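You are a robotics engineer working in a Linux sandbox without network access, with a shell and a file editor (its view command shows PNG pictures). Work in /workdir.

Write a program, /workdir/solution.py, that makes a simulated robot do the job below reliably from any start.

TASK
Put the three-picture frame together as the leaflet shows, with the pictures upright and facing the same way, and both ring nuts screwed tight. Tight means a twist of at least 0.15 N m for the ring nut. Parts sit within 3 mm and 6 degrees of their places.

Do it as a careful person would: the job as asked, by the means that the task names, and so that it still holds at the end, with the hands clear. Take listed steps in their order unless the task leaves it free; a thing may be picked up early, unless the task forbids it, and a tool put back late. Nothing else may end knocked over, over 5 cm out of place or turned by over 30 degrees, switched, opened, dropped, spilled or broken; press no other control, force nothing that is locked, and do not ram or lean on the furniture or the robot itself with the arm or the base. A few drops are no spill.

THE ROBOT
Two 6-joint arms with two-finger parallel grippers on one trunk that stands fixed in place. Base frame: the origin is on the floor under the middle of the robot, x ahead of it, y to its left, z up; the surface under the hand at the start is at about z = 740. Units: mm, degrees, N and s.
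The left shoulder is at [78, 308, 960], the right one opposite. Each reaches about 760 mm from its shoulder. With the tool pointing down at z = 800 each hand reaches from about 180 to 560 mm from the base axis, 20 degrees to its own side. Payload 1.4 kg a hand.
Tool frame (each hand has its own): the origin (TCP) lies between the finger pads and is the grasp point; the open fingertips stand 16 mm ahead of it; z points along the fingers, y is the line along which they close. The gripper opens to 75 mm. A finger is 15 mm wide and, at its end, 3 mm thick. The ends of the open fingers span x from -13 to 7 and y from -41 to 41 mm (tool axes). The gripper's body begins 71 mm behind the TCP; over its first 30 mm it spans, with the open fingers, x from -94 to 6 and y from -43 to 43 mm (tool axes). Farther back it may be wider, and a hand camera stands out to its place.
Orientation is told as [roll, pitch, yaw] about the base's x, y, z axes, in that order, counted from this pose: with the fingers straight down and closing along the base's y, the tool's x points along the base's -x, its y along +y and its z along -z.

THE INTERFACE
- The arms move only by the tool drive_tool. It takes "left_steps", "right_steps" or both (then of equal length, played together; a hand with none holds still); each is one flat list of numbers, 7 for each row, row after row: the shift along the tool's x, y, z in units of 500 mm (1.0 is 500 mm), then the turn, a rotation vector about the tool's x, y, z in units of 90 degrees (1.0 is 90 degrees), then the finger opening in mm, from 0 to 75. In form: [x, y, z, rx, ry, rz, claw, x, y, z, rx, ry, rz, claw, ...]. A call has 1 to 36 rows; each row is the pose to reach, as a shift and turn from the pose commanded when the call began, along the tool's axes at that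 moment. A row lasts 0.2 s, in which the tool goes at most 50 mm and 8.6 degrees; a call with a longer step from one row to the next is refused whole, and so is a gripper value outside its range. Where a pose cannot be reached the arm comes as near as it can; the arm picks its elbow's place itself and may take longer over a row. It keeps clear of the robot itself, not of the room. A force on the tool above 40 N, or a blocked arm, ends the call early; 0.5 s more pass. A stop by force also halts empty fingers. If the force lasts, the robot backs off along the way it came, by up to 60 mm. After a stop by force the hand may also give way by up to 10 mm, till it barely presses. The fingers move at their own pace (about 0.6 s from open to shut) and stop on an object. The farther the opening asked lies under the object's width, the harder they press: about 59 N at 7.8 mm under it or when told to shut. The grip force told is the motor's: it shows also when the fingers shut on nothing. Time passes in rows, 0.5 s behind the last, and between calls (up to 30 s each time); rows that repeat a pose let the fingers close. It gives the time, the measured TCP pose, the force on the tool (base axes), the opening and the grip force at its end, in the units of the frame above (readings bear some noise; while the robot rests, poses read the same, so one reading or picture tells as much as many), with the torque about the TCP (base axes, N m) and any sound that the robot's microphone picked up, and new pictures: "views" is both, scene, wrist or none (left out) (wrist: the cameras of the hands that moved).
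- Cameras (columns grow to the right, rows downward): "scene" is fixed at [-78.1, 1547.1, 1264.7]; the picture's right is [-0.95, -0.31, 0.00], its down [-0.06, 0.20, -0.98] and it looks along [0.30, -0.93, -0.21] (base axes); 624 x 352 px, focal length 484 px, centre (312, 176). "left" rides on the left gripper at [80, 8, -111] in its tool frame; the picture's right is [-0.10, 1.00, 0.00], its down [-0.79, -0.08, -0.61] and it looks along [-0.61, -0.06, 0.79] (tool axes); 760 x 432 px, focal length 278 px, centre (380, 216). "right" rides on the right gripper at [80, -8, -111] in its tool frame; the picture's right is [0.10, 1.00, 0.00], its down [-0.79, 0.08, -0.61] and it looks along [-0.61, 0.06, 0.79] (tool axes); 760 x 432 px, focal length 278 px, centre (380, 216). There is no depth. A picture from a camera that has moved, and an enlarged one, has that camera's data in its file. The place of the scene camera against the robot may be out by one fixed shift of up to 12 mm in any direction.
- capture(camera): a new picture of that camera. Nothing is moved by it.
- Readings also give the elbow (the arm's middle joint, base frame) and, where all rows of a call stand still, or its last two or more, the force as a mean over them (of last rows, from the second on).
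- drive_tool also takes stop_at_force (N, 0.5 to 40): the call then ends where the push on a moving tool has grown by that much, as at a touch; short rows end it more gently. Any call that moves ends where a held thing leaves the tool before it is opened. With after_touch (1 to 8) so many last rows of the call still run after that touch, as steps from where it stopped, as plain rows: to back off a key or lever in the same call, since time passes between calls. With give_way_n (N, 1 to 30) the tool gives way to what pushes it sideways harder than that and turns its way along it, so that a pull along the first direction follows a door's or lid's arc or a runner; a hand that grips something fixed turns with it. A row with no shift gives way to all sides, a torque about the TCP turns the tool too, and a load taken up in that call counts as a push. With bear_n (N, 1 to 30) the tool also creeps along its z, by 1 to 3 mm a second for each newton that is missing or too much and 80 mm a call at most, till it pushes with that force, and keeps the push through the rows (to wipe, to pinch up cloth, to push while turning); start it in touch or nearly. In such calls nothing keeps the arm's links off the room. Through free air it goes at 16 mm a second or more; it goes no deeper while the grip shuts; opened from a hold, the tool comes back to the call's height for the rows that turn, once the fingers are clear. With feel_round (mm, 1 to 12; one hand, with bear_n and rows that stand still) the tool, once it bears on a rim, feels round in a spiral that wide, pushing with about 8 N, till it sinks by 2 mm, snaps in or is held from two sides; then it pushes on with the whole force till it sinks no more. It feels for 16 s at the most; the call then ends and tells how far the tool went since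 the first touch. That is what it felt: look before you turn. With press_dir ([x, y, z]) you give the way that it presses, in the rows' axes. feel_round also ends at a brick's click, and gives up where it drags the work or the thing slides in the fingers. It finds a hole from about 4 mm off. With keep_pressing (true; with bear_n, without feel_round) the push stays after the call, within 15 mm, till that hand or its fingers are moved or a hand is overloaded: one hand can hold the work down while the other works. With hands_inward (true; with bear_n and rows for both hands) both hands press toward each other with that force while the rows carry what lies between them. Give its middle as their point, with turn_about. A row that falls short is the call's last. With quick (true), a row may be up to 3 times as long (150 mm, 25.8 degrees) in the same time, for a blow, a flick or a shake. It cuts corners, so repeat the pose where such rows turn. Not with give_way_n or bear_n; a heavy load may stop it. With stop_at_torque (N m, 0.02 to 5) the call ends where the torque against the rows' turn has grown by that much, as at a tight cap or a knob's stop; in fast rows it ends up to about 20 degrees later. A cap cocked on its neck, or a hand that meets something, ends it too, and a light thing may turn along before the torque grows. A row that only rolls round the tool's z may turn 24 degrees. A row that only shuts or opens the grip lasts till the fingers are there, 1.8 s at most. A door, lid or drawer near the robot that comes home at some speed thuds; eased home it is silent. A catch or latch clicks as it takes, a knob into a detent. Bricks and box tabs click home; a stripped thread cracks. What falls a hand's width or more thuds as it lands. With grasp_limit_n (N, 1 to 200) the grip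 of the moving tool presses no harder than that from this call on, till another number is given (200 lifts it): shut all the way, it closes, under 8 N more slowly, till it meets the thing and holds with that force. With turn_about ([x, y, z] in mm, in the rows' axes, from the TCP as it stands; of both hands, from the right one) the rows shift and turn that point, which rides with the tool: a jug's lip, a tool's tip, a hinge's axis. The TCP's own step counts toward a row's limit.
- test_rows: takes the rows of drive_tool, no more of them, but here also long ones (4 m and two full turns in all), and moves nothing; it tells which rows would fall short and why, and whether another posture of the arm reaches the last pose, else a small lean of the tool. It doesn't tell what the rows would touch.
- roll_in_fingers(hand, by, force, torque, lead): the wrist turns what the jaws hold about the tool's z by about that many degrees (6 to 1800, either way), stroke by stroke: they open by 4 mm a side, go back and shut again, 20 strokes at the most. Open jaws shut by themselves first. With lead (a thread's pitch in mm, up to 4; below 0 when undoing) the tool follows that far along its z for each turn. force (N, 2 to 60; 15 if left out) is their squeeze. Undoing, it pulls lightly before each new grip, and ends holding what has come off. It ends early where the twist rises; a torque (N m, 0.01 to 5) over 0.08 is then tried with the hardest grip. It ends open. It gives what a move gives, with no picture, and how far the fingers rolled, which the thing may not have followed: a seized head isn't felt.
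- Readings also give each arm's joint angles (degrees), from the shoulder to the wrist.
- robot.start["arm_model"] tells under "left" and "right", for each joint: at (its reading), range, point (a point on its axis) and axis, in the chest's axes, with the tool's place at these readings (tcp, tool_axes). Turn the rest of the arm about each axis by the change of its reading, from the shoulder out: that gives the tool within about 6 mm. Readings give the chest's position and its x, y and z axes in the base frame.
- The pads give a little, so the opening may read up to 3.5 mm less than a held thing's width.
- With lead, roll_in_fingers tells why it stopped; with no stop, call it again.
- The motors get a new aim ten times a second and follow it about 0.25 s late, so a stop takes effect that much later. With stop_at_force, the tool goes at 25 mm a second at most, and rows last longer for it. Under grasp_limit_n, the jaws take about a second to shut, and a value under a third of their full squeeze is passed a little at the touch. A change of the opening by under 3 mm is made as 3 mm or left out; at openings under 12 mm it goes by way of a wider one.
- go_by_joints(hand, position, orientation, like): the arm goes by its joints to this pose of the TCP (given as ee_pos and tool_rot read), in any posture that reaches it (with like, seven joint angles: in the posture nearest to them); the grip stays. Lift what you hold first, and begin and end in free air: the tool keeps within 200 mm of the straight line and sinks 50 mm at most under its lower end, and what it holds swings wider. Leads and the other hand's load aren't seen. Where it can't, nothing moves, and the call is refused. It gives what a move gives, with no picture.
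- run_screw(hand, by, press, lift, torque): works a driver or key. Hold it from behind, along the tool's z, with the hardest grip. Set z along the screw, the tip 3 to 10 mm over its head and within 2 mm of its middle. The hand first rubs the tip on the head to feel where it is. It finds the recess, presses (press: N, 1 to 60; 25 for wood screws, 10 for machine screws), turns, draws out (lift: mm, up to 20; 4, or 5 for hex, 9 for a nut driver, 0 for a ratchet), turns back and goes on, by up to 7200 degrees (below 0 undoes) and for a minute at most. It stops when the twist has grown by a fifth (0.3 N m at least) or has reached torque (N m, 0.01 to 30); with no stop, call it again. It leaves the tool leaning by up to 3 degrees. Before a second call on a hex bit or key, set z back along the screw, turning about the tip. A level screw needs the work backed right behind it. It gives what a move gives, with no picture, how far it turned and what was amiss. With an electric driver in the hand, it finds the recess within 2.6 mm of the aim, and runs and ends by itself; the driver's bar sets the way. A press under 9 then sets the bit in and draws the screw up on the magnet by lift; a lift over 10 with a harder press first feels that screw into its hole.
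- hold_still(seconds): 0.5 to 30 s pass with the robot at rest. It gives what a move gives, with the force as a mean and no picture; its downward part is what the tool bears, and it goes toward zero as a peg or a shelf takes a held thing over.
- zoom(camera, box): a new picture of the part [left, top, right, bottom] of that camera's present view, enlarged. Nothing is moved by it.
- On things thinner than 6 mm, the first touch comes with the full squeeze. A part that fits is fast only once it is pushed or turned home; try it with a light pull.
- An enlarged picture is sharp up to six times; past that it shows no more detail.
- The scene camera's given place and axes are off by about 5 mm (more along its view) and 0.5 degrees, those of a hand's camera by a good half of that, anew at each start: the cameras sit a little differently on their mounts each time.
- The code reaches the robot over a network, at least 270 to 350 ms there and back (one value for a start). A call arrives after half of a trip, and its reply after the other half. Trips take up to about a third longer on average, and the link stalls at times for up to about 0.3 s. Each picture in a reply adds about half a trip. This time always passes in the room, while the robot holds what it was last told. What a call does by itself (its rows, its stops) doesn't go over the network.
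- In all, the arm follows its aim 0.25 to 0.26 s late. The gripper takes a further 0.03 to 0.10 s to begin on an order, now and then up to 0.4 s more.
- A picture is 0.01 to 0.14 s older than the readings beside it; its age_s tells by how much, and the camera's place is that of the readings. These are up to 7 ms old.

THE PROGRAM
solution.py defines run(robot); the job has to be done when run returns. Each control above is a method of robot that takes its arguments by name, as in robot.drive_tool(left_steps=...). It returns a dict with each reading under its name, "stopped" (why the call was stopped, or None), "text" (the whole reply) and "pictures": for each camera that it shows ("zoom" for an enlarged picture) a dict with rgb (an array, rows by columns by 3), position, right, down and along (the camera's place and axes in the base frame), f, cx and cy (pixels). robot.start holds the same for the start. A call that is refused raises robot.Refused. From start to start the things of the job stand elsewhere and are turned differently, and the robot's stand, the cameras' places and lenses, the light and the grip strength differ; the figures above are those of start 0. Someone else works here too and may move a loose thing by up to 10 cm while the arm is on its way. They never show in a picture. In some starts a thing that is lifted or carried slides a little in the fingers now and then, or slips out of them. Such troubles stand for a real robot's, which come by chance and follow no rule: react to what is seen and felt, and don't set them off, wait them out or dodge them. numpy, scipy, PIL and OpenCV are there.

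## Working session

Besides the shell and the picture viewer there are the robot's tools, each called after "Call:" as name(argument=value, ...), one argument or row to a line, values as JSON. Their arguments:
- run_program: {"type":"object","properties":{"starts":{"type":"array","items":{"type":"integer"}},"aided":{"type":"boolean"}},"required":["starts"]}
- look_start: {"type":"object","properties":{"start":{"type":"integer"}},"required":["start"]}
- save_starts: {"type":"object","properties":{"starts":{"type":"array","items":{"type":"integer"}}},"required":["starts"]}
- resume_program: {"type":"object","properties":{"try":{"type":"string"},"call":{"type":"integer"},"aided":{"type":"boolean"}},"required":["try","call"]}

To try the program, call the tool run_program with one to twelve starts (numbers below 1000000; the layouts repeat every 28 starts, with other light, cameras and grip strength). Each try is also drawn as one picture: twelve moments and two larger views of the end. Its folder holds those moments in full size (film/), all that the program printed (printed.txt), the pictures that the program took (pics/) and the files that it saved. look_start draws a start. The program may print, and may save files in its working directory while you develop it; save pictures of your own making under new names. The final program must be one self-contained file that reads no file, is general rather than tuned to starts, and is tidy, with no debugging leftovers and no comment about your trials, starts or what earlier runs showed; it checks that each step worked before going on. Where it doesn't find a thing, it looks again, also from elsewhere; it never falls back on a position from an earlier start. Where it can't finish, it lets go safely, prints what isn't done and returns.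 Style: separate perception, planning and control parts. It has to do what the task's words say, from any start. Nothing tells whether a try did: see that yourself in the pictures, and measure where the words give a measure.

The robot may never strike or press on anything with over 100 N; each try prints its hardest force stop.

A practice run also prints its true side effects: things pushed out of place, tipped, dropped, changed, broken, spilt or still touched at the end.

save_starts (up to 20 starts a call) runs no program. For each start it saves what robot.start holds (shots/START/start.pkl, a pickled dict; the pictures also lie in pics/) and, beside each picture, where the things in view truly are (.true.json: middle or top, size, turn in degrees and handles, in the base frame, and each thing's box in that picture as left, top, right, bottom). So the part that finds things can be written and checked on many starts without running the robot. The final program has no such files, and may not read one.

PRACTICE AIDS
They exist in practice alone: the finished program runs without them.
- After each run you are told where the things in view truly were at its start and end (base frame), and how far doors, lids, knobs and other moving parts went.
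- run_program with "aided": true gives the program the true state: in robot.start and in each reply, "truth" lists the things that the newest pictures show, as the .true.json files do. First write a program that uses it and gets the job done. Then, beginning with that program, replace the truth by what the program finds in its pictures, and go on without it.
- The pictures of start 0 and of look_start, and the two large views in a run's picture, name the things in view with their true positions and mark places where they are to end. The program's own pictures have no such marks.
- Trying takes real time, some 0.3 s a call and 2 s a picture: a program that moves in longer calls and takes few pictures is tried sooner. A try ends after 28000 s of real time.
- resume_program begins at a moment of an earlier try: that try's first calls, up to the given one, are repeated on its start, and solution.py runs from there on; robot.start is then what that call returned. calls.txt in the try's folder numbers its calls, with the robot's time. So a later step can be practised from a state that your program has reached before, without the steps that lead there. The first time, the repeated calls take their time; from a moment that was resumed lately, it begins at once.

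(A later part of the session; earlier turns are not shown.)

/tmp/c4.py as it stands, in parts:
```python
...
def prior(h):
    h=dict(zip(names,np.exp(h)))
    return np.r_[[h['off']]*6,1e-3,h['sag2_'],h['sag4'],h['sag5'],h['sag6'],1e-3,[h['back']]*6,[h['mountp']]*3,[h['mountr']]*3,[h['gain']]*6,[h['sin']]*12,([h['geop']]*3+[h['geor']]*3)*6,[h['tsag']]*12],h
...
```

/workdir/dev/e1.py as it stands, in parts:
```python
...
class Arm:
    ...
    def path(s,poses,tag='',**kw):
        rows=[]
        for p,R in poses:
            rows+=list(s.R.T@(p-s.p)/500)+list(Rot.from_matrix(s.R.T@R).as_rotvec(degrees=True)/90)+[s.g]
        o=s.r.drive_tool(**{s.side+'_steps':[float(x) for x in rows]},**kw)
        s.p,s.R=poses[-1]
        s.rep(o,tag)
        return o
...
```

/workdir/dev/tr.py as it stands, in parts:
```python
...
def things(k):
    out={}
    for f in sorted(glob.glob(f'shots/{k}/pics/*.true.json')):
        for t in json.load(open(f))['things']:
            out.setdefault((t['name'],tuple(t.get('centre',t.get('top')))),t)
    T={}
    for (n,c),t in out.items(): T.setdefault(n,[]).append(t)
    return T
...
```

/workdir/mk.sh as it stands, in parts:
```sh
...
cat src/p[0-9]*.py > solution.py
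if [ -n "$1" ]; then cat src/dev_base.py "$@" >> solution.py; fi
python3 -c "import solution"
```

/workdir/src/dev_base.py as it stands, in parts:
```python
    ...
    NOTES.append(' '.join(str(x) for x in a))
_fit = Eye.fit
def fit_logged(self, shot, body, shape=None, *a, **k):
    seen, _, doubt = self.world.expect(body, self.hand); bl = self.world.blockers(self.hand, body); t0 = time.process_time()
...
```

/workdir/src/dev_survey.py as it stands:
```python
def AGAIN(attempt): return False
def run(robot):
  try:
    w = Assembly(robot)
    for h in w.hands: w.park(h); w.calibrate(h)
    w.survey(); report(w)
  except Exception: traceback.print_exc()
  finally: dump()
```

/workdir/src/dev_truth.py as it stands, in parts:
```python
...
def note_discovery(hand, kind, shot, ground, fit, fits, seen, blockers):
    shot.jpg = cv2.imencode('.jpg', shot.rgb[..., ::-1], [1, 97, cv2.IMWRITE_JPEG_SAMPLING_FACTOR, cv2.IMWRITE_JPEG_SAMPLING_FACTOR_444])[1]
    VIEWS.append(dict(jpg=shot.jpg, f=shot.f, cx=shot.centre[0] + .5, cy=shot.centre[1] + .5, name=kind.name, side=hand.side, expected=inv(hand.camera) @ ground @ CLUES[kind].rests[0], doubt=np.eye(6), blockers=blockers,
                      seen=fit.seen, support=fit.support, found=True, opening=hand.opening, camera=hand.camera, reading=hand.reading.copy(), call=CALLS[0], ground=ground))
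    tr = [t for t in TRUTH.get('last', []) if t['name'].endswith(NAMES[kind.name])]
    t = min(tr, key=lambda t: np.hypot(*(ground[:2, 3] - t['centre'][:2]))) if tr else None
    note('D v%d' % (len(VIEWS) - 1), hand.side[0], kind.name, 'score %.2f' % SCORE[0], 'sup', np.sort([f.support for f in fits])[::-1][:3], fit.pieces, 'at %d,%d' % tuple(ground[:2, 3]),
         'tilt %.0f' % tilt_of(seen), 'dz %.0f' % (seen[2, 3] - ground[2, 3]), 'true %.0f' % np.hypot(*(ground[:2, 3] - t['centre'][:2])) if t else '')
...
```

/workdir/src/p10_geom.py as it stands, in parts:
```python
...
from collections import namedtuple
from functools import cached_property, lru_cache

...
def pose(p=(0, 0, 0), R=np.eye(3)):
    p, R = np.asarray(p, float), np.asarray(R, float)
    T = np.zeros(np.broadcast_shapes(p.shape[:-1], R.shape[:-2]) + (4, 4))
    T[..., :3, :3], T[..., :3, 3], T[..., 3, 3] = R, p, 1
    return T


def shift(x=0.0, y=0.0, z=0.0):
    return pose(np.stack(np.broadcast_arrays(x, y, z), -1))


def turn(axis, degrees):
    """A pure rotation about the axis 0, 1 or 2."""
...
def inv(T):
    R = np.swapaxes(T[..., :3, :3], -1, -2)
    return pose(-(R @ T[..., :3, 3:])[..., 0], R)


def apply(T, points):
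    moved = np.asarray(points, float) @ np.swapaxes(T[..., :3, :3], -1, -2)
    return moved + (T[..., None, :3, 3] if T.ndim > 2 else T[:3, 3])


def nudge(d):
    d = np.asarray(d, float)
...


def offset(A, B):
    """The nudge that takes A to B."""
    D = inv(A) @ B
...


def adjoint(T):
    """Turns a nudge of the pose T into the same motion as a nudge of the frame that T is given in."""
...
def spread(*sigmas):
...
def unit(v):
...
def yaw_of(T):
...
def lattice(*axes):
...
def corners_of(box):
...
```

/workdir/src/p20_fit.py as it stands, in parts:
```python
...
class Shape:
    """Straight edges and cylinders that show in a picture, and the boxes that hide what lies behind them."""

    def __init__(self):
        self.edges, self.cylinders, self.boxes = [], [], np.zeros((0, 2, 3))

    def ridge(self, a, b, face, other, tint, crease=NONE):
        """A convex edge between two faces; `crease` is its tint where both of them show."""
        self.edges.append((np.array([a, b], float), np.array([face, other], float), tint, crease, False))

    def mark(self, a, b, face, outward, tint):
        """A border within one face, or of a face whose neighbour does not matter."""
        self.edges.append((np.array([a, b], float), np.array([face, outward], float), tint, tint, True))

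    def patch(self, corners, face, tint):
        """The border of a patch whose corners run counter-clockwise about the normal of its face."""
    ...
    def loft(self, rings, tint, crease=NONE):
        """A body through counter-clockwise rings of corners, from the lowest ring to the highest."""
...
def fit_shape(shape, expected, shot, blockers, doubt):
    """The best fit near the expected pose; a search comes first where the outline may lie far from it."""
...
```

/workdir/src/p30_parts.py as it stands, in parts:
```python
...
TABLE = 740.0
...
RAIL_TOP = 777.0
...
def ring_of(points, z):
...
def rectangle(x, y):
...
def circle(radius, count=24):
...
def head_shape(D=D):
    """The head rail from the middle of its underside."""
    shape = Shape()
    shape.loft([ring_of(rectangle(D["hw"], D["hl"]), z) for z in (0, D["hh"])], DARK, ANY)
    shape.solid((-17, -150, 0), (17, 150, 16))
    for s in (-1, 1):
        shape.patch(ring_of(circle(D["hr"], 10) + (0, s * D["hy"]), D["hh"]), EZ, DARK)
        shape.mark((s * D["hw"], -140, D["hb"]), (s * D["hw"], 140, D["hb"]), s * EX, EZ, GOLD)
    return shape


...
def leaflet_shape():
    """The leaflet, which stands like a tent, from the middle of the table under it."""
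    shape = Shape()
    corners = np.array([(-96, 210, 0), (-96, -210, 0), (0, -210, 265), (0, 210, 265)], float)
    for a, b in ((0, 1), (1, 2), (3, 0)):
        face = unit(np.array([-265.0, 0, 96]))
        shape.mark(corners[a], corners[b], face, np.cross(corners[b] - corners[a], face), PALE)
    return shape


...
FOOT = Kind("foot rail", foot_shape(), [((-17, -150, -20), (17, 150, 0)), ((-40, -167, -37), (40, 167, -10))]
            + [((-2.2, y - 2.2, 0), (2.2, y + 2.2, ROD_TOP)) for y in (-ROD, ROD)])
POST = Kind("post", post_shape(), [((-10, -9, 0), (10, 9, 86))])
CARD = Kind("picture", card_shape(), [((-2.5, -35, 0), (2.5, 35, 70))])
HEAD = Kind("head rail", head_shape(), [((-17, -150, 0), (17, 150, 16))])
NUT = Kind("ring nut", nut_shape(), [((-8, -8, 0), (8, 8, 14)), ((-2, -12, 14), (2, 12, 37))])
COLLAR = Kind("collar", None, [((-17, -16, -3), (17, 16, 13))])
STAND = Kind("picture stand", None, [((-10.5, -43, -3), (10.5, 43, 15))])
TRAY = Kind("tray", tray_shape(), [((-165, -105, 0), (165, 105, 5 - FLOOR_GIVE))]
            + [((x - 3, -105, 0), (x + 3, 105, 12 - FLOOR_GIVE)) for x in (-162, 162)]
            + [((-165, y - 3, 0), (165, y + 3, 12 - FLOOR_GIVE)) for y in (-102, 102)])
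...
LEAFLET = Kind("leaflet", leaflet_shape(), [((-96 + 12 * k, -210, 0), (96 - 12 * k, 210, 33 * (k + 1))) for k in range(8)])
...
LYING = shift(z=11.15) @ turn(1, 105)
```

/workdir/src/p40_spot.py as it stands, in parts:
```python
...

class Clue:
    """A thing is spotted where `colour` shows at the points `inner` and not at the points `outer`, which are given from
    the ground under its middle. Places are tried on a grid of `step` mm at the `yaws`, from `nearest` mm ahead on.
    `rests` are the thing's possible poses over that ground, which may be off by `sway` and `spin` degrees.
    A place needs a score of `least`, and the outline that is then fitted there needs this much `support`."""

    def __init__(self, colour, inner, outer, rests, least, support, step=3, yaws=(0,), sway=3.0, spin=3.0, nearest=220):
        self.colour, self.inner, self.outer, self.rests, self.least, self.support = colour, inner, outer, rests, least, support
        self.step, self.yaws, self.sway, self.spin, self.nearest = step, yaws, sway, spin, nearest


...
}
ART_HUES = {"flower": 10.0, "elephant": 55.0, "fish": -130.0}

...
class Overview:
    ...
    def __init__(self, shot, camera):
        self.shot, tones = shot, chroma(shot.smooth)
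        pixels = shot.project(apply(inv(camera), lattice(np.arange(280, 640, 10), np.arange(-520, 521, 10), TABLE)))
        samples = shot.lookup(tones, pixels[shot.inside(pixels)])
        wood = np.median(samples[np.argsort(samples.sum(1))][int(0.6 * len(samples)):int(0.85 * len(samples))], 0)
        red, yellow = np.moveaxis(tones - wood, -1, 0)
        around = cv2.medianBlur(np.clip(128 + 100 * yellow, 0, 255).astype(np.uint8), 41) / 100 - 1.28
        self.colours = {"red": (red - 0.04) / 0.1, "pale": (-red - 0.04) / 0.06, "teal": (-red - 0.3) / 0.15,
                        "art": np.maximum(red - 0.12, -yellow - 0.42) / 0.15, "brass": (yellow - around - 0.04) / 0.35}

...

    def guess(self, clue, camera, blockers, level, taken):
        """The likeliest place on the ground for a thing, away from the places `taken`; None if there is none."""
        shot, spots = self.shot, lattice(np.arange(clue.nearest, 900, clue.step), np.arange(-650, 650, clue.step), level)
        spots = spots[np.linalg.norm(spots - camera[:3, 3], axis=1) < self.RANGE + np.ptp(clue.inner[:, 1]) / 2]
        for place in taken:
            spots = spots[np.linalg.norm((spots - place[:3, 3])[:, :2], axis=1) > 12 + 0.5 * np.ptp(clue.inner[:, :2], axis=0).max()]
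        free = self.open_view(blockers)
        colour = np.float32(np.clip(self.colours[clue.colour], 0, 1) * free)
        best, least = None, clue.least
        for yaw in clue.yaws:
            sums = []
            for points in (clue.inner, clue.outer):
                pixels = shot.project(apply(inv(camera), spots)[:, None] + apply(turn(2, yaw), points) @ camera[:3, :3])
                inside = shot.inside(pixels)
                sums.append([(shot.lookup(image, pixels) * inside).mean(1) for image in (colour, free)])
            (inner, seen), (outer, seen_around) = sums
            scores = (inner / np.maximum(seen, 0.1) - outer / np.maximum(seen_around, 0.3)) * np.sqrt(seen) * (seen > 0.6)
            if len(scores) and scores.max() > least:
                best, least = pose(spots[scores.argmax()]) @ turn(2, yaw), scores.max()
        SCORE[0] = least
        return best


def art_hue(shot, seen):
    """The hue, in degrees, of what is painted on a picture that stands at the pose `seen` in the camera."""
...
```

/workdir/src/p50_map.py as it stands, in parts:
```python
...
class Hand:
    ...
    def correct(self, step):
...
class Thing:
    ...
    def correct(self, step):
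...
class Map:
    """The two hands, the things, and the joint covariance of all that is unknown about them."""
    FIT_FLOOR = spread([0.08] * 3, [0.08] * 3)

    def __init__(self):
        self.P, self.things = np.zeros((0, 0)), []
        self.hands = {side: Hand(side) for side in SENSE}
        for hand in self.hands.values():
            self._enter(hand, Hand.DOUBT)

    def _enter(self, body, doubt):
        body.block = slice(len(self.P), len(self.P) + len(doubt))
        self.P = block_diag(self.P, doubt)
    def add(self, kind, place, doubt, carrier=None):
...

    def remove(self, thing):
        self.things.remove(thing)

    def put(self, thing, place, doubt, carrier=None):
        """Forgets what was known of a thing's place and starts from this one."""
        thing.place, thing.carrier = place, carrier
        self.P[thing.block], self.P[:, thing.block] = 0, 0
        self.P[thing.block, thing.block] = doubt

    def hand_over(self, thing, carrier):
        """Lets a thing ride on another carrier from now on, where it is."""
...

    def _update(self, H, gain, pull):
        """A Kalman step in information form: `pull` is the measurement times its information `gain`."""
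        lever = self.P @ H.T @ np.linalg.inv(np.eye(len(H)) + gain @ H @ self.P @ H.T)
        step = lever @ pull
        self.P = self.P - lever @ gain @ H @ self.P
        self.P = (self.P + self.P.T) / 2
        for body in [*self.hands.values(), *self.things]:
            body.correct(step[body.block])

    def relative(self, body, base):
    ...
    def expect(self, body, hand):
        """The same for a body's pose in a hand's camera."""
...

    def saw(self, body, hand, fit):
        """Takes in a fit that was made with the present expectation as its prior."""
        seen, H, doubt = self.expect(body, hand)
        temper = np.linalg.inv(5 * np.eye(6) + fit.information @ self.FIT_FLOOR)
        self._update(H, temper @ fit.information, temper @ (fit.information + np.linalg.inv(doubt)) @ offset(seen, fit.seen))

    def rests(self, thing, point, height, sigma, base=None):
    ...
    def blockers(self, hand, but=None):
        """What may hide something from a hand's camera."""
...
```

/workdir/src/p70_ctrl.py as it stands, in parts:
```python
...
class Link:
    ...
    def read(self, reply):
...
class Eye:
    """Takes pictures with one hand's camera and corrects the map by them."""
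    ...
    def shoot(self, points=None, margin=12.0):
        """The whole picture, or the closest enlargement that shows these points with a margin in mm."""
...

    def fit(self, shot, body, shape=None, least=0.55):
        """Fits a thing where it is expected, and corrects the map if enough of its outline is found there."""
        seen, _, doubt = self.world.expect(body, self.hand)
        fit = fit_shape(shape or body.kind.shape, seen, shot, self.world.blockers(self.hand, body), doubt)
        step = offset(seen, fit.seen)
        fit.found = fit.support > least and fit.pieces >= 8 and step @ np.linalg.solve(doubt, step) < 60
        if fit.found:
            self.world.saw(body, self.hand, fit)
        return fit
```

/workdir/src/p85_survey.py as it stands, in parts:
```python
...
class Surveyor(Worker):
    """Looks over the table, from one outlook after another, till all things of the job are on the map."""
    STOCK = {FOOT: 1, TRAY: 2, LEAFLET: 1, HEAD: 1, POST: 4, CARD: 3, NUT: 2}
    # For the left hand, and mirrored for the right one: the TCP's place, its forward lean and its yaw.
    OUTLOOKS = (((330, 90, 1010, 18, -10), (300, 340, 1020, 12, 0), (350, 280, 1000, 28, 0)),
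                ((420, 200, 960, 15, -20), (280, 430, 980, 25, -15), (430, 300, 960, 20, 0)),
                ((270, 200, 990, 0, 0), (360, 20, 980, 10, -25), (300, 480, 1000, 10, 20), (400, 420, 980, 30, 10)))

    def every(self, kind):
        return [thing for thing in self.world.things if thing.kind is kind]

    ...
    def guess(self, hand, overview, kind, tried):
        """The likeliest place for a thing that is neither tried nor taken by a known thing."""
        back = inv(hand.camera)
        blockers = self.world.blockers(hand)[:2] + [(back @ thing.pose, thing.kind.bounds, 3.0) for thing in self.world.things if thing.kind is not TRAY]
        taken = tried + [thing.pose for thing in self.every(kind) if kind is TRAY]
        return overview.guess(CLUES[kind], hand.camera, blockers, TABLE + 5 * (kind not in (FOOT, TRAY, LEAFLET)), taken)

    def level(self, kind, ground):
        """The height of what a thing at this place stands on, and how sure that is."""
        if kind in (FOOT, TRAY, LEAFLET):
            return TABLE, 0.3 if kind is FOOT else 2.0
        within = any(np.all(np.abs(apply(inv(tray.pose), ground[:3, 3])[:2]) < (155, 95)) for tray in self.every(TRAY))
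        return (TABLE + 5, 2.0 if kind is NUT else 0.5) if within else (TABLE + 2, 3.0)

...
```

View /workdir/view/a.png

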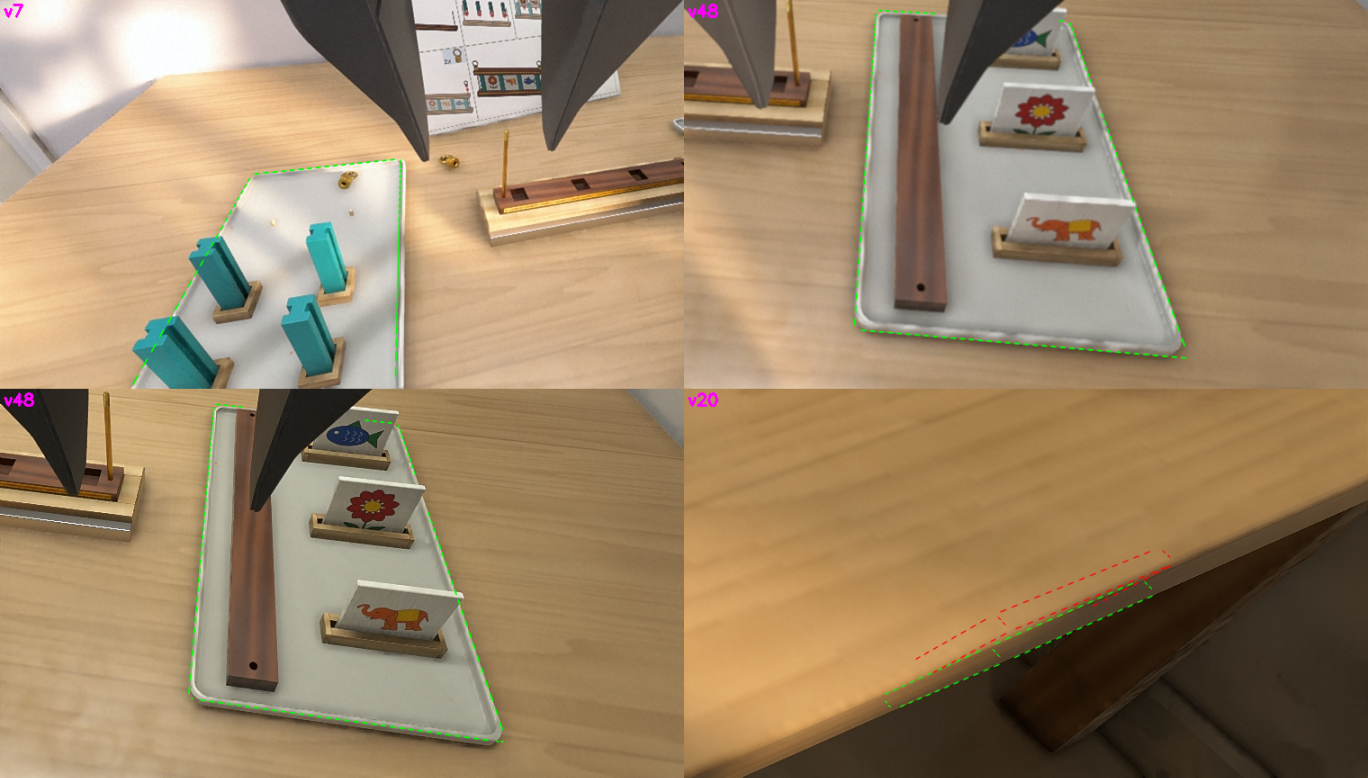

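```bash
cd /workdir; python3 - <<'E'
def sub(f,*pairs):
    s=open(f).read()
    for a,b in zip(pairs[::2],pairs[1::2]):
        assert s.count(a)==1,(f,a,s.count(a)); s=s.replace(a,b)
    open(f,'w').write(s)
open('dev/sub.py','w').write('''def sub(f,*pairs):
    f='/workdir/src/'+f; s=open(f).read()
    for a,b in zip(pairs[::2],pairs[1::2]):
        assert s.count(a)==1,(f,a,s.count(a)); s=s.replace(a,b)
    open(f,'w').write(s)
def between(f,a,b,new):
    f='/workdir/src/'+f; s=open(f).read(); i=s.index(a); j=s.index(b,i+1) if b else len(s)
    open(f,'w').write(s[:i]+new+s[j:])
''')
import sys; sys.path.insert(0,'dev')
from sub import *
sub('p20_fit.py','''    """Straight edges and cylinders that show in a picture, and the boxes that hide what lies behind them."""

    def __init__(self):
        self.edges, self.cylinders, self.boxes = [], [], np.zeros((0, 2, 3))
''','''    """Straight edges and cylinders that show in a picture, and the boxes that hide what lies behind them.
    No picture tells the shape's pose better than to `mm` and `degrees`."""

    def __init__(self, mm=0.08, degrees=0.08):
        self.edges, self.cylinders, self.boxes = [], [], np.zeros((0, 2, 3))
        self.error = spread([mm] * 3, [degrees] * 3)
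''')
sub('p30_parts.py','''underside."""
    shape = Shape()
    shape.loft([ring_of(rectangle(161''','''underside."""
    shape = Shape(1.5, 0.5)
    shape.loft([ring_of(rectangle(161''','''under it."""
    shape = Shape()''','''under it."""
    shape = Shape(2.0, 0.7)''')
sub('p50_map.py','''    FIT_FLOOR = spread([0.08] * 3, [0.08] * 3)

''','''
''','''    def remove(self, thing):
        self.things.remove(thing)
''','''    def remove(self, thing):
        """Takes a thing off the map, with all that rides on it."""
        for rider in [rider for rider in self.things if rider.carrier is thing]:
            self.remove(rider)
        self.things.remove(thing)
        self.P = np.delete(np.delete(self.P, thing.block, 0), thing.block, 1)
        for other in self.things:
            if other.block.start > thing.block.start:
                other.block = slice(other.block.start - 6, other.block.stop - 6)
''','''    def _update(self, H, gain, pull):
        """A Kalman step in information form: `pull` is the measurement times its information `gain`."""
        lever = self.P @ H.T @ np.linalg.inv(np.eye(len(H)) + gain @ H @ self.P @ H.T)
        step = lever @ pull
        self.P = self.P - lever @ gain @ H @ self.P
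        self.P = (self.P + self.P.T) / 2
        for body in [*self.hands.values(), *self.things]:
            body.correct(step[body.block])
''','''    def _correct(self, step):
        for body in [*self.hands.values(), *self.things]:
            body.correct(step[body.block])

    def _update(self, H, gain, pull):
        """A Kalman step in information form: `pull` is the measurement times its information `gain`.
        Returns the matrix that turned the pull into the correction."""
        lever = self.P @ H.T @ np.linalg.inv(np.eye(len(H)) + gain @ H @ self.P @ H.T)
        self.P = self.P - lever @ gain @ H @ self.P
        self.P = (self.P + self.P.T) / 2
        self._correct(lever @ pull)
        return lever
''','''    def saw(self, body, hand, fit):
        """Takes in a fit that was made with the present expectation as its prior."""
        seen, H, doubt = self.expect(body, hand)
        temper = np.linalg.inv(5 * np.eye(6) + fit.information @ self.FIT_FLOOR)
        self._update(H, temper @ fit.information, temper @ (fit.information + np.linalg.inv(doubt)) @ offset(seen, fit.seen))
''','''    def saw(self, body, hand, fit, error):
        """Takes in a fit that was made with the present expectation as its prior, and whose shape has this error.
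        A second step makes up for the curvature of a large correction."""
        seen, H, doubt = self.expect(body, hand)
        temper = np.linalg.inv(5 * np.eye(6) + fit.information @ error)
        gain, pull = temper @ fit.information, temper @ (fit.information + np.linalg.inv(doubt)) @ offset(seen, fit.seen)
        lever = self._update(H, gain, pull)
        self._correct(lever @ gain @ offset(inv(hand.camera) @ body.pose, seen @ nudge(H @ lever @ pull)))

    def glimpsed(self, thing, hand, mm, degrees):
        """Takes in that a thing shows in the direction, and with the yaw, that it has on the map."""
        seen, H, _ = self.expect(thing, hand)
        ray = unit(inv(seen)[:3, 3])
        up = thing.pose[2, :3]
        self._update(H, block_diag((np.eye(3) - np.outer(ray, ray)) / mm ** 2, np.outer(up, up) / degrees ** 2), np.zeros(6))
''')
between('p70_ctrl.py','    def fit(self, shot, body, shape=None, least=0.55):',None,'''    def trial(self, shot, body, shape=None):
        """Fits a thing where it is expected; it counts as found if enough of its outline lies there."""
        seen, _, doubt = self.world.expect(body, self.hand)
        shape = shape or body.kind.shape
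        fit = fit_shape(shape, seen, shot, self.world.blockers(self.hand, body), doubt + shape.error)
        step = offset(seen, fit.seen)
        fit.found = fit.support > 0.55 and fit.pieces >= 8 and step @ np.linalg.solve(doubt + shape.error, step) < 60
        return fit

    def fit(self, shot, body, shape=None):
        """Fits a thing, and corrects the map if it is found."""
        fit = self.trial(shot, body, shape)
        if fit.found:
            self.world.saw(body, self.hand, fit, (shape or body.kind.shape).error)
        return fit


''')
between('p85_survey.py','    def level(self',None,'''    def suppose(self, hand, kind, ground, rest):
        """Puts a thing on the map as it was glimpsed, with the collar or the stand that it comes in."""
        clue, lever = CLUES[kind], adjoint(inv(rest))
        thing = self.world.add(kind, ground @ rest, lever @ spread(1000, 1000, clue.give, clue.sway, clue.sway, 300) @ lever.T)
        self.world.glimpsed(thing, hand, 1.3 * clue.step, clue.spin)
        if kind in (POST, CARD):
            self.world.add(COLLAR if kind is POST else STAND, np.eye(4), 1e-4 * np.eye(6), thing)
        return thing

    def discover(self, hand, kind, ground):
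        """Looks closely at a place where a thing may be, and keeps the thing on the map if its outline is there."""
        eye, clue, fits = self.eyes[hand], CLUES[kind], []
        shot = eye.shoot(np.concatenate([apply(ground @ rest, corners_of(box)) for rest in clue.rests for box in kind.bounds]), 12)
        for rest in clue.rests:
            thing = self.suppose(hand, kind, ground, rest)
            fits.append(eye.trial(shot, thing))
            self.world.remove(thing)
        fit, rest = max(zip(fits, clue.rests), key=lambda pair: pair[0].found * pair[0].support * pair[0].pieces / (pair[0].pieces + 10))
        note_discovery(hand, kind, shot, ground, fit, fits, hand.camera @ fit.seen @ inv(rest), self.world.blockers(hand))
        if fit.found and fit.support > clue.support and fit.pieces >= 15:
            turned = yaw_of(inv(ground) @ hand.camera @ fit.seen @ inv(rest))
            thing = self.suppose(hand, kind, ground @ turn(2, turned), rest)
            self.world.saw(thing, hand, fit, kind.shape.error)
            if kind is CARD:
                thing.hue = art_hue(shot, fit.seen)


''')
sub('p85_survey.py',"TABLE + 5 * (kind not in (FOOT, TRAY, LEAFLET)), taken)","taken)",
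"STOCK = {FOOT: 1, TRAY: 2, LEAFLET: 1, HEAD: 1, POST: 4, CARD: 3, NUT: 2}","STOCK = {FOOT: 1, LEAFLET: 1, HEAD: 1, POST: 4, CARD: 3, TRAY: 2, NUT: 2}")
between('p40_spot.py','class Clue','ART_HUES','''@dataclass
class Clue:
    """How a kind of thing is spotted. Points and poses are given from the ground under the thing's middle."""
    colour: str             # shows at the points `inner`
    inner: np.ndarray
    against: str            # does not show at the points `outer`
    outer: np.ndarray
    rests: list             # the poses that the thing may have
    least: float            # the score that a place needs
    support: float = 0.65   # the share of the outline that then has to be found there
    view: float = 0.85      # the share of the points that has to be in view
    step: float = 3         # places are tried on a grid of this size, at these yaws, from `nearest` mm ahead on
    yaws: range = range(1)
    nearest: float = 220
    level: float = TABLE + 4
    give: float = 2.5       # how far the level, the tilt and the yaw may be off
    sway: float = 0.4
    spin: float = 3.0


def rail_points(height):
    along = np.linspace(-144, 144, 19)
    return ("red", lattice((-10, 10), along, height),
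            "red", np.r_[lattice((-34, 34), along[::3], height), lattice((-8, 0, 8), (-170, -160, 160, 170), height)])


def tray_rim(out):
    return np.r_[lattice((-165 - out, 165 + out), np.linspace(-90, 90, 6), 8), lattice(np.linspace(-140, 140, 8), (-105 - out, 105 + out), 8)]


CLUES = {
    FOOT: Clue(*rail_points(RAIL_TOP - TABLE), [shift(z=RAIL_TOP - TABLE)], 0.7, view=0.7, step=7, yaws=range(-24, 25, 3),
               level=TABLE, give=0.3, sway=0.1),
    HEAD: Clue(*rail_points(14), [np.eye(4)], 0.7, step=7, yaws=range(0, 180, 4)),
    TRAY: Clue("pale", tray_rim(-12), "pale", tray_rim(15), [np.eye(4)], 0.65, view=0.7, step=10, yaws=range(-90, 90, 5),
               level=TABLE, give=0.5, sway=0.2),
    LEAFLET: Clue("pale", np.r_[lattice(-90, np.linspace(-195, 195, 9), 10), lattice(-76, np.linspace(-195, 195, 9), 50)],
                  "pale", np.r_[lattice(-110, np.linspace(-195, 195, 9), 0), lattice(-90, (-250, -230, 230, 250), (10, 30))],
                  [np.eye(4)], 0.6, view=0.6, step=10, yaws=range(-24, 25, 4), nearest=600, level=TABLE, give=1.0, sway=1.0),
    POST: Clue("teal", lattice((-5, 5), (-5, 5), np.linspace(20, 82, 5)), "teal", lattice(0, 0, (-12, -6, 108, 116)),
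               [turn(2, yaw) for yaw in range(0, 180, 45)], 0.75, spin=15),
    CARD: Clue("art", lattice(0, np.linspace(-16, 16, 5), np.linspace(26, 46, 4)),
               "tinged", np.r_[lattice(0, (-32, 32), (22, 50, 66)), lattice(0, (-15, 0, 15), 66)],
               [turn(2, yaw) for yaw in (-25, 0, 25)], 0.2, view=0.99, spin=10),
    NUT: Clue("brass", lattice((-8, -3, 3, 8), (-8, -3, 3, 8), 9), "brass", ring_of(circle(30, 10), 9),
              [turn(2, yaw) @ shift(x=-14) @ LYING for yaw in range(0, 360, 40)] + [turn(2, yaw) for yaw in range(0, 180, 45)],
              0.25, view=0.75, sway=7, spin=15),
}
''')
sub('p40_spot.py','''"art": np.maximum(red - 0.12, -yellow - 0.42) / 0.15, ''','''"art": np.maximum(red - 0.12, -yellow - 0.42) / 0.15, "tinged": np.minimum((red + 0.08) / 0.15, 0.6),
                        ''',"blockers, level, taken)","blockers, taken)","clue.step), level)","clue.step), clue.level)",
'''        colour = np.float32(np.clip(self.colours[clue.colour], 0, 1) * free)
''','''        colours = [np.float32(np.clip(self.colours[name], 0, 1) * free) for name in (clue.colour, clue.against)]
''',"for points in (clue.inner, clue.outer):","for points, colour in zip((clue.inner, clue.outer), colours):",
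"* np.sqrt(seen) * (seen > 0.6)","* np.sqrt(seen) * (seen + seen_around > 2 * clue.view)")
sub('p10_geom.py',"from functools","from dataclasses import dataclass\nfrom functools")
sub('dev_truth.py',"'sup', np.sort","'' if fit.found else 'LOST', 'sup', np.sort")
sub('dev_base.py',"_fit = Eye.fit\n","_fit = Eye.fit\n")
E
./mk.sh src/dev_truth.py src/dev_survey.py
```

```text
(no output)
```

Call:
run_program(
  starts=[7,12,8,5],
  aided=true,
)

```text
start 7: the program ran to its end; ended at 82 s after 41 calls; force stops 0; side effects: none; picture: runs/029_start7/film.png
truly, at the start (base frame, mm): grooved post middle [400.0, 240.0, 788.0], turned -90.0 degrees; grooved post middle [400.0, 150.0, 788.0], turned -90.0 degrees; grooved post middle [470.0, 240.0, 788.0], turned -90.0 degrees; grooved post middle [470.0, 150.0, 788.0], turned -90.0 degrees; small flower picture middle [512.0, -500.0, 780.0], turned -90.0 degrees; small elephant picture middle [412.0, -500.0, 780.0], turned -90.0 degrees; small fish picture middle [612.0, -499.0, 780.0], turned -90.0 degrees; head rail middle [511.0, -402.0, 753.0], turned 0.0 degrees; ring nut middle [570.0, 240.0, 763.0], turned -90.0 degrees; ring nut middle [664.0, 75.0, 746.0], turned -66.0 degrees; small picture tray middle [512.0, -464.0, 749.0], turned -90.0 degrees; frame post tray middle [500.0, 190.0, 748.0], turned -90.0 degrees
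truly, at the end (base frame, mm): grooved post middle [400.0, 240.0, 788.0], turned -90.0 degrees; grooved post middle [400.0, 150.0, 788.0], turned -90.0 degrees; grooved post middle [470.0, 240.0, 788.0], turned -90.0 degrees; grooved post middle [470.0, 150.0, 788.0], turned -90.0 degrees; small flower picture middle [512.0, -500.0, 780.0], turned -90.0 degrees; small elephant picture middle [412.0, -500.0, 780.0], turned -90.0 degrees; small fish picture middle [612.0, -499.0, 780.0], turned -90.0 degrees; head rail middle [511.0, -402.0, 753.0], turned 0.0 degrees; ring nut middle [570.0, 240.0, 763.0], turned -90.0 degrees; ring nut middle [664.0, 75.0, 746.0], turned -66.0 degrees; small picture tray middle [512.0, -464.0, 749.0], turned -90.0 degrees; frame post tray middle [500.0, 190.0, 748.0], turned -90.0 degrees

start 12: the program ran to its end; ended at 85 s after 42 calls; force stops 0; side effects: none; picture: runs/029_start12/film.png
truly, at the start (base frame, mm): grooved post middle [392.0, 292.0, 788.0], turned -93.0 degrees; grooved post middle [387.0, 202.0, 788.0], turned -93.0 degrees; grooved post middle [461.0, 289.0, 788.0], turned -93.0 degrees; grooved post middle [457.0, 199.0, 788.0], turned -93.0 degrees; small flower picture middle [493.0, -476.0, 780.0], turned -90.0 degrees; small elephant picture middle [393.0, -476.0, 780.0], turned -90.0 degrees; small fish picture middle [593.0, -476.0, 780.0], turned -90.0 degrees; head rail middle [493.0, -378.0, 753.0], turned 0.0 degrees; ring nut middle [622.0, 204.0, 751.0], turned 82.0 degrees; ring nut middle [637.0, 62.0, 746.0], turned 117.0 degrees; small picture tray middle [493.0, -440.0, 749.0], turned -90.0 degrees; frame post tray middle [489.0, 237.0, 748.0], turned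 -93.0 degrees
truly, at the end (base frame, mm): grooved post middle [392.0, 292.0, 788.0], turned -93.0 degrees; grooved post middle [387.0, 202.0, 788.0], turned -93.0 degrees; grooved post middle [461.0, 289.0, 788.0], turned -93.0 degrees; grooved post middle [457.0, 199.0, 788.0], turned -93.0 degrees; small flower picture middle [493.0, -476.0, 780.0], turned -90.0 degrees; small elephant picture middle [393.0, -476.0, 780.0], turned -90.0 degrees; small fish picture middle [593.0, -476.0, 780.0], turned -90.0 degrees; head rail middle [493.0, -378.0, 753.0], turned 0.0 degrees; ring nut middle [622.0, 204.0, 751.0], turned 82.0 degrees; ring nut middle [637.0, 62.0, 746.0], turned 117.0 degrees; small picture tray middle [493.0, -440.0, 749.0], turned -90.0 degrees; frame post tray middle [489.0, 237.0, 748.0], turned -93.0 degrees

start 8: the program ran to its end; ended at 85 s after 40 calls; force stops 0; side effects: none; picture: runs/029_start8/film.png
truly, at the start (base frame, mm): grooved post middle [324.0, 297.0, 788.0], turned -92.0 degrees; grooved post middle [320.0, 207.0, 788.0], turned -92.0 degrees; grooved post middle [394.0, 294.0, 788.0], turned -92.0 degrees; grooved post middle [390.0, 204.0, 788.0], turned -92.0 degrees; small flower picture middle [420.0, -431.0, 780.0], turned -92.0 degrees; small elephant picture middle [320.0, -427.0, 780.0], turned -92.0 degrees; small fish picture middle [520.0, -435.0, 780.0], turned -92.0 degrees; head rail middle [424.0, -333.0, 753.0], turned -2.0 degrees; ring nut middle [518.0, 157.0, 751.0], turned -115.0 degrees; ring nut middle [651.0, 279.0, 746.0], turned 24.0 degrees; foot rail middle [465.0, -80.0, 815.0], turned -90.0 degrees; frame holder middle [465.0, -80.0, 753.0], turned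 -90.0 degrees; frame post tray middle [422.0, 243.0, 748.0], turned -92.0 degrees; small picture tray middle [422.0, -395.0, 749.0], turned -92.0 degrees; picture frame leaflet middle [728.0, -89.0, 873.0], turned -84.0 degrees
truly, at the end (base frame, mm): grooved post middle [324.0, 297.0, 788.0], turned -92.0 degrees; grooved post middle [320.0, 207.0, 788.0], turned -92.0 degrees; grooved post middle [394.0, 294.0, 788.0], turned -92.0 degrees; grooved post middle [390.0, 204.0, 788.0], turned -92.0 degrees; small flower picture middle [420.0, -431.0, 780.0], turned -92.0 degrees; small elephant picture middle [320.0, -427.0, 780.0], turned -92.0 degrees; small fish picture middle [520.0, -435.0, 780.0], turned -92.0 degrees; head rail middle [424.0, -333.0, 753.0], turned -2.0 degrees; ring nut middle [518.0, 157.0, 751.0], turned -115.0 degrees; ring nut middle [651.0, 279.0, 746.0], turned 24.0 degrees; small picture tray middle [422.0, -395.0, 749.0], turned -92.0 degrees; frame post tray middle [422.0, 243.0, 748.0], turned -92.0 degrees

start 5: the program ran to its end; ended at 82 s after 42 calls; force stops 0; side effects: none; picture: runs/029_start5/film.png
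truly, at the start (base frame, mm): grooved post middle [346.0, 339.0, 788.0], turned -96.0 degrees; grooved post middle [336.0, 250.0, 788.0], turned -96.0 degrees; grooved post middle [415.0, 332.0, 788.0], turned -96.0 degrees; grooved post middle [405.0, 242.0, 788.0], turned -96.0 degrees; small flower picture middle [446.0, -385.0, 780.0], turned -92.0 degrees; small elephant picture middle [346.0, -382.0, 780.0], turned -92.0 degrees; small fish picture middle [546.0, -388.0, 780.0], turned -92.0 degrees; head rail middle [449.0, -287.0, 753.0], turned -2.0 degrees; ring nut middle [540.0, 260.0, 751.0], turned -100.0 degrees; ring nut middle [590.0, 292.0, 754.0], turned 64.0 degrees; small picture tray middle [448.0, -349.0, 749.0], turned -92.0 degrees; frame post tray middle [439.0, 279.0, 748.0], turned -96.0 degrees
truly, at the end (base frame, mm): grooved post middle [346.0, 339.0, 788.0], turned -96.0 degrees; grooved post middle [336.0, 250.0, 788.0], turned -96.0 degrees; grooved post middle [415.0, 332.0, 788.0], turned -96.0 degrees; grooved post middle [405.0, 242.0, 788.0], turned -96.0 degrees; small flower picture middle [446.0, -385.0, 780.0], turned -92.0 degrees; small elephant picture middle [346.0, -382.0, 780.0], turned -92.0 degrees; small fish picture middle [546.0, -388.0, 780.0], turned -92.0 degrees; head rail middle [449.0, -287.0, 753.0], turned -2.0 degrees; ring nut middle [540.0, 260.0, 751.0], turned -100.0 degrees; ring nut middle [590.0, 292.0, 754.0], turned 64.0 degrees; small picture tray middle [448.0, -349.0, 749.0], turned -92.0 degrees; frame post tray middle [439.0, 279.0, 748.0], turned -96.0 degrees
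```

```bash
cd /workdir; cat runs/029*/printed.txt; W=110 ./nt 029_start7 029_start12 029_start8 029_start5 | sed 's/\.00//g; s/score //'
```

```text
== 029_start7
D v4 l foot rail 0.93  sup [0.99] 113 at 514,-118 tilt 2 dz -6 true 12
D v5 l leaflet 0.75  sup [0.93] 14 at 860,-130 tilt 0 dz -0 
D v6 l head rail 0.92  sup [0.90] 70 at 535,-391 tilt 0 dz -1 true 26
D v7 l post 1  sup [0.85 0.85 0.56] 36 at 397,241 tilt 1 dz -8 true 3
D v8 l post 1  sup [0.82 0.82 0.82] 41 at 403,157 tilt 0 dz -1 true 8
D v9 l post 1  sup [0.91 0.91 0.61] 41 at 466,244 tilt 1 dz -7 true 6
D v10 l post 0.91  sup [0.79 0.79 0.76] 42 at 478,157 tilt 1 dz 0 true 11
D v11 l tray 0.83  sup [0.99] 30 at 520,200 tilt 0 dz 1 true 22
D v12 l ring nut 0.77  sup [0.90 0.90 0.89] 46 at 580,259 tilt 0 dz 2 true 21
D v13 l ring nut 0.55  sup [0.92 0.81 0.79] 17 at 661,88 tilt 8 dz 0 true 13
D v24 l leaflet 0.63  sup [0.66] 28 at 830,-80 tilt 4 dz -0 
D v34 r picture 0.79  sup [0.92 0.87 0.86] 28 at 529,-503 tilt 0 dz -2 true 17
D v35 r picture 0.56  sup [0.92 0.91 0.89] 32 at 421,-503 tilt 0 dz -3 true 9
D v36 r tray 0.81  sup [0.91] 44 at 520,-460 tilt 0 dz 2 true 9
D v41 r picture 0.77  sup [0.91 0.91 0.89] 29 at 619,-494 tilt 0 dz -2 true 9
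R foot rail [6.11 -0.10 -8.36] yaw 0 tilt 0/0  
R head rail [7.02 -0.10 -0.95] yaw 1 tilt 0/0  
R post [6.25 3.53 -3.52] yaw -1 tilt 0/0  
R post [6.53 1.70 -3.37] yaw 1 tilt 0/0  
R post [7.49 4.42 -3.90] yaw -1 tilt 0/0  
R post [7.33 2.27 -3.56] yaw 0 tilt 0/0  
R tray [4.22 2.82 -4.30] yaw 0 tilt 0/0  
R ring nut [2.63 2.58 0.71] yaw 0 tilt 1/0  
R ring nut [-9.87 8.26 3.52] yaw 71 tilt 106/102  
R leaflet [849.04 -109.28 872.56] -7.50
R picture [9.94 -1.75 -2.65] yaw 1 tilt 0/0 small flower p 4
R picture [9.74 -3.03 -3.64] yaw 1 tilt 0/0 small elephant 42
R tray [8.16 0.13 -5.05] yaw 1 tilt 0/0  
R picture [10.85 -1.09 -2.39] yaw 1 tilt 0/0 small fish pic -123
R missing []
== 029_start12
D v4 l foot rail 0.86  sup [0.99] 113 at 479,-83 tilt 4 dz -22 true 59
D v5 l leaflet 0.73  sup [1] 11 at 850,-110 tilt 1 dz -0 
D v6 l head rail 0.74  sup [0.90] 65 at 493,-377 tilt 1 dz -1 true 1
D v7 l post 1  sup [0.89 0.89 0.50] 36 at 403,196 tilt 1 dz -9 true 17
D v8 l post 1  sup [0.92 0.92 0.92] 33 at 418,292 tilt 0 dz -5 true 26
D v9 l post 1  sup [0.83 0.83 0.51] 41 at 469,193 tilt 1 dz -8 true 13
D v10 l post 1  sup [0.90 0.90 0.60] 40 at 475,286 tilt 1 dz -5 true 14
D v11 l ring nut 0.89  sup [0.80 0.80 0.80] 42 at 640,52 tilt 0 dz -3 true 10
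D v12 l ring nut 0.80  sup [0.83 0.82 0.82] 41 at 637,199 tilt 0 dz 1 true 16
D v17 l tray 0.94  sup [0.97] 52 at 510,240 tilt 1 dz 3 true 21
D v23 l leaflet 0.94  sup [0.59] 31 at 850,-70 tilt 4 dz -4 
D v30 r leaflet 0.74  sup [0.84] 15 at 830,-100 tilt 2 dz -1 
D v31 r picture 0.43  sup [0.73 0.61 0.57] 19 at 499,-476 tilt 0 dz -1 true 6
D v32 r picture 0.26  sup [0.85 0.82 0.71] 25 at 586,-458 tilt 0 dz -3 true 19
D v35 r picture 0.48  sup [0.86 0.86 0.85] 34 at 394,-482 tilt 0 dz -3 true 6
D v36 r tray 0.84  sup [0.93] 49 at 500,-450 tilt 0 dz 2 true 12
R foot rail [5.93 -6.58 -8.36] yaw -1 tilt 0/0  
R head rail [3.31 -7.23 -0.51] yaw -1 tilt 0/0  
R post [13.50 -1.08 -4.74] yaw -2 tilt 0/0  
R post [13.59 1.15 -4.53] yaw -2 tilt 0/0  
R post [15.22 -2.01 -5.29] yaw -1 tilt 0/0  
R post [16.02 0.03 -4.74] yaw -2 tilt 0/0  
R ring nut [5.99 -5.67 2.08] yaw -0 tilt 105/105  
R ring nut [11.51 -4.76 -0.81] yaw -1 tilt 105/105  
R tray [9.31 -0.95 -4.09] yaw -0 tilt 0/0  
R leaflet [850.21 -98.03 871.99] 7.88
R picture [3.77 -7.70 -1.35] yaw -1 tilt 0/0 small flower p 2
R picture [4.40 -9.91 -1.63] yaw 0 tilt 0/0 small fish pic -122
R picture [4.75 -7.57 -3.85] yaw -0 tilt 0/0 small elephant 41
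R tray [3.71 -6.60 -4.96] yaw -0 tilt 0/0  
R missing []
== 029_start8
D v4 l foot rail 0.96  sup [0.98] 112 at 444,-62 tilt 5 dz -14 true 28
D v5 l leaflet 0.82  sup [0.85] 20 at 750,-50 tilt 0 dz -0 
D v6 l head rail 0.89  sup [0.93] 67 at 465,-314 tilt 1 dz 0 true 45
D v7 l ring nut 0.92  sup [0.93 0.93 0.93] 39 at 643,310 tilt 1 dz -7 true 32
D v8 l ring nut 0.72  sup [0.84 0.84 0.84] 50 at 538,175 tilt 1 dz 0 true 27
D v9 l post 1  sup [0.90 0.90 0.90] 38 at 403,217 tilt 0 dz -6 true 18
D v10 l post 1  sup [0.93 0.93 0.93] 38 at 334,214 tilt 0 dz -3 true 16
D v11 l post 1  sup [0.85 0.85 0.85] 41 at 409,304 tilt 0 dz 2 true 18
D v12 l tray 0.89  sup [1] 35 at 450,250 tilt 0 dz 4 true 29
D v24 r post 0.84  sup [0.91 0.58 0.50] 32 at 325,286 tilt 0 dz -1 true 11
D v25 r picture 0.64  sup [0.91 0.91 0.89] 22 at 541,-413 tilt 1 dz -4 true 30
D v26 r picture 0.23  sup [0.75 0.71 0.54] 19 at 448,-407 tilt 0 dz -1 true 37
D v29 r picture 0.38  sup [0.75 0.71 0.32] 34 at 331,-425 tilt 1 dz -6 true 11
D v30 r tray 0.83  sup [0.98] 38 at 440,-390 tilt 1 dz 0 true 19
R foot rail [9.70 4.80 -8.50] yaw 0 tilt 0/0  
R leaflet [15.56 6.96 -0.99] yaw 1 tilt 0/0  
R head rail [11.62 3.97 -0.43] yaw 0 tilt 0/0  
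R ring nut [5.98 7.18 0.22] yaw 0 tilt 106/105  
R ring nut [8.18 5.62 -0.82] yaw 1 tilt 106/105  
R post [8.64 5.26 -1.55] yaw 0 tilt 0/0  
R post [8.06 4.35 -1.85] yaw 1 tilt 0/0  
R post [7.67 5.73 -1.17] yaw -0 tilt 0/0  
R tray [7.10 6.17 -3.86] yaw -0 tilt 0/0  
R post [7.25 5.15 -1.59] yaw -0 tilt 0/0  
R picture [14.23 2.96 -2.12] yaw 1 tilt 0/0 small fish pic -121
R picture [12.68 3.24 -1.17] yaw 1 tilt 0/0 small flower p 3
R picture [13.51 2.34 -4.98] yaw 0 tilt 1/0 small elephant 51
R tray [13.26 3.50 -5.22] yaw 0 tilt 0/0  
R missing []
== 029_start5
D v4 l foot rail 0.96  sup [0.97] 118 at 458,-20 tilt 1 dz -3 true 12
D v5 l leaflet 0.74  sup [0.99] 14 at 810,0 tilt 2 dz -0 
D v6 l head rail 0.93  sup [0.93] 68 at 465,-279 tilt 1 dz -1 true 18
D v7 l post 1  sup [0.83 0.83 0.51] 34 at 403,241 tilt 0 dz -6 true 2
D v8 l post 1  sup [0.94 0.94 0.58] 36 at 409,328 tilt 0 dz -6 true 7
D v9 l tray 0.78  sup [0.73] 39 at 460,-340 tilt 1 dz -0 true 15
D v10 l ring nut 0.77  sup [0.88 0.88 0.88] 45 at 586,304 tilt 16 dz 3 true 13
D v11 l ring nut 0.69  sup [0.82 0.82 0.82] 47 at 547,262 tilt 1 dz -0 true 7
D v15 l leaflet 0.63 LOST sup [0.52] 24 at 770,-10 tilt 4 dz -1 
D v16 l post 0.83  sup [0.82 0.81 0.80] 38 at 349,247 tilt 1 dz -0 true 13
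D v17 l tray 0.95  sup [0.96] 52 at 460,280 tilt 1 dz 4 true 21
D v23 l leaflet 0.97  sup [0.75] 42 at 800,-20 tilt 3 dz -14 
D v30 r post 0.89  sup [0.95 0.95 0.51] 31 at 352,328 tilt 0 dz -3 true 13
D v31 r picture 0.73  sup [0.92 0.92 0.88] 24 at 547,-386 tilt 0 dz -3 true 2
D v32 r picture 0.73  sup [0.80 0.77 0.48] 23 at 454,-395 tilt 0 dz -3 true 13
D v36 r picture 0.50  sup [0.81 0.80 0.78] 29 at 343,-386 tilt 1 dz -2 true 5
R foot rail [3.70 -6.50 -8.53] yaw -1 tilt 0/0  
R head rail [0.21 -6.42 -0.91] yaw -1 tilt 1/0  
R post [8.98 -2.96 -2.69] yaw 0 tilt 0/0  
R post [9.78 -2.47 -2.50] yaw -3 tilt 0/0  
R tray [-2.14 -5.92 -4.89] yaw -1 tilt 0/0  
R ring nut [6.58 -5.80 2.48] yaw -1 tilt 89/88  
R ring nut [7.24 -5.82 -0.84] yaw -1 tilt 106/105  
R post [7.71 -2.82 -2.28] yaw -2 tilt 0/0  
R tray [8.41 -3.60 -3.77] yaw -1 tilt 0/0  
R leaflet [813.25 -22.63 870.38] -3.44
R post [9.60 -0.25 -3.03] yaw -2 tilt 0/0  
R picture [0.53 -9.44 -2.64] yaw -0 tilt 0/0 small fish pic -123
R picture [-0.16 -7.46 -2.48] yaw -0 tilt 0/0 small flower p 2
R picture [-0.59 -3.87 -2.49] yaw -1 tilt 0/0 small elephant 39
R missing []
```

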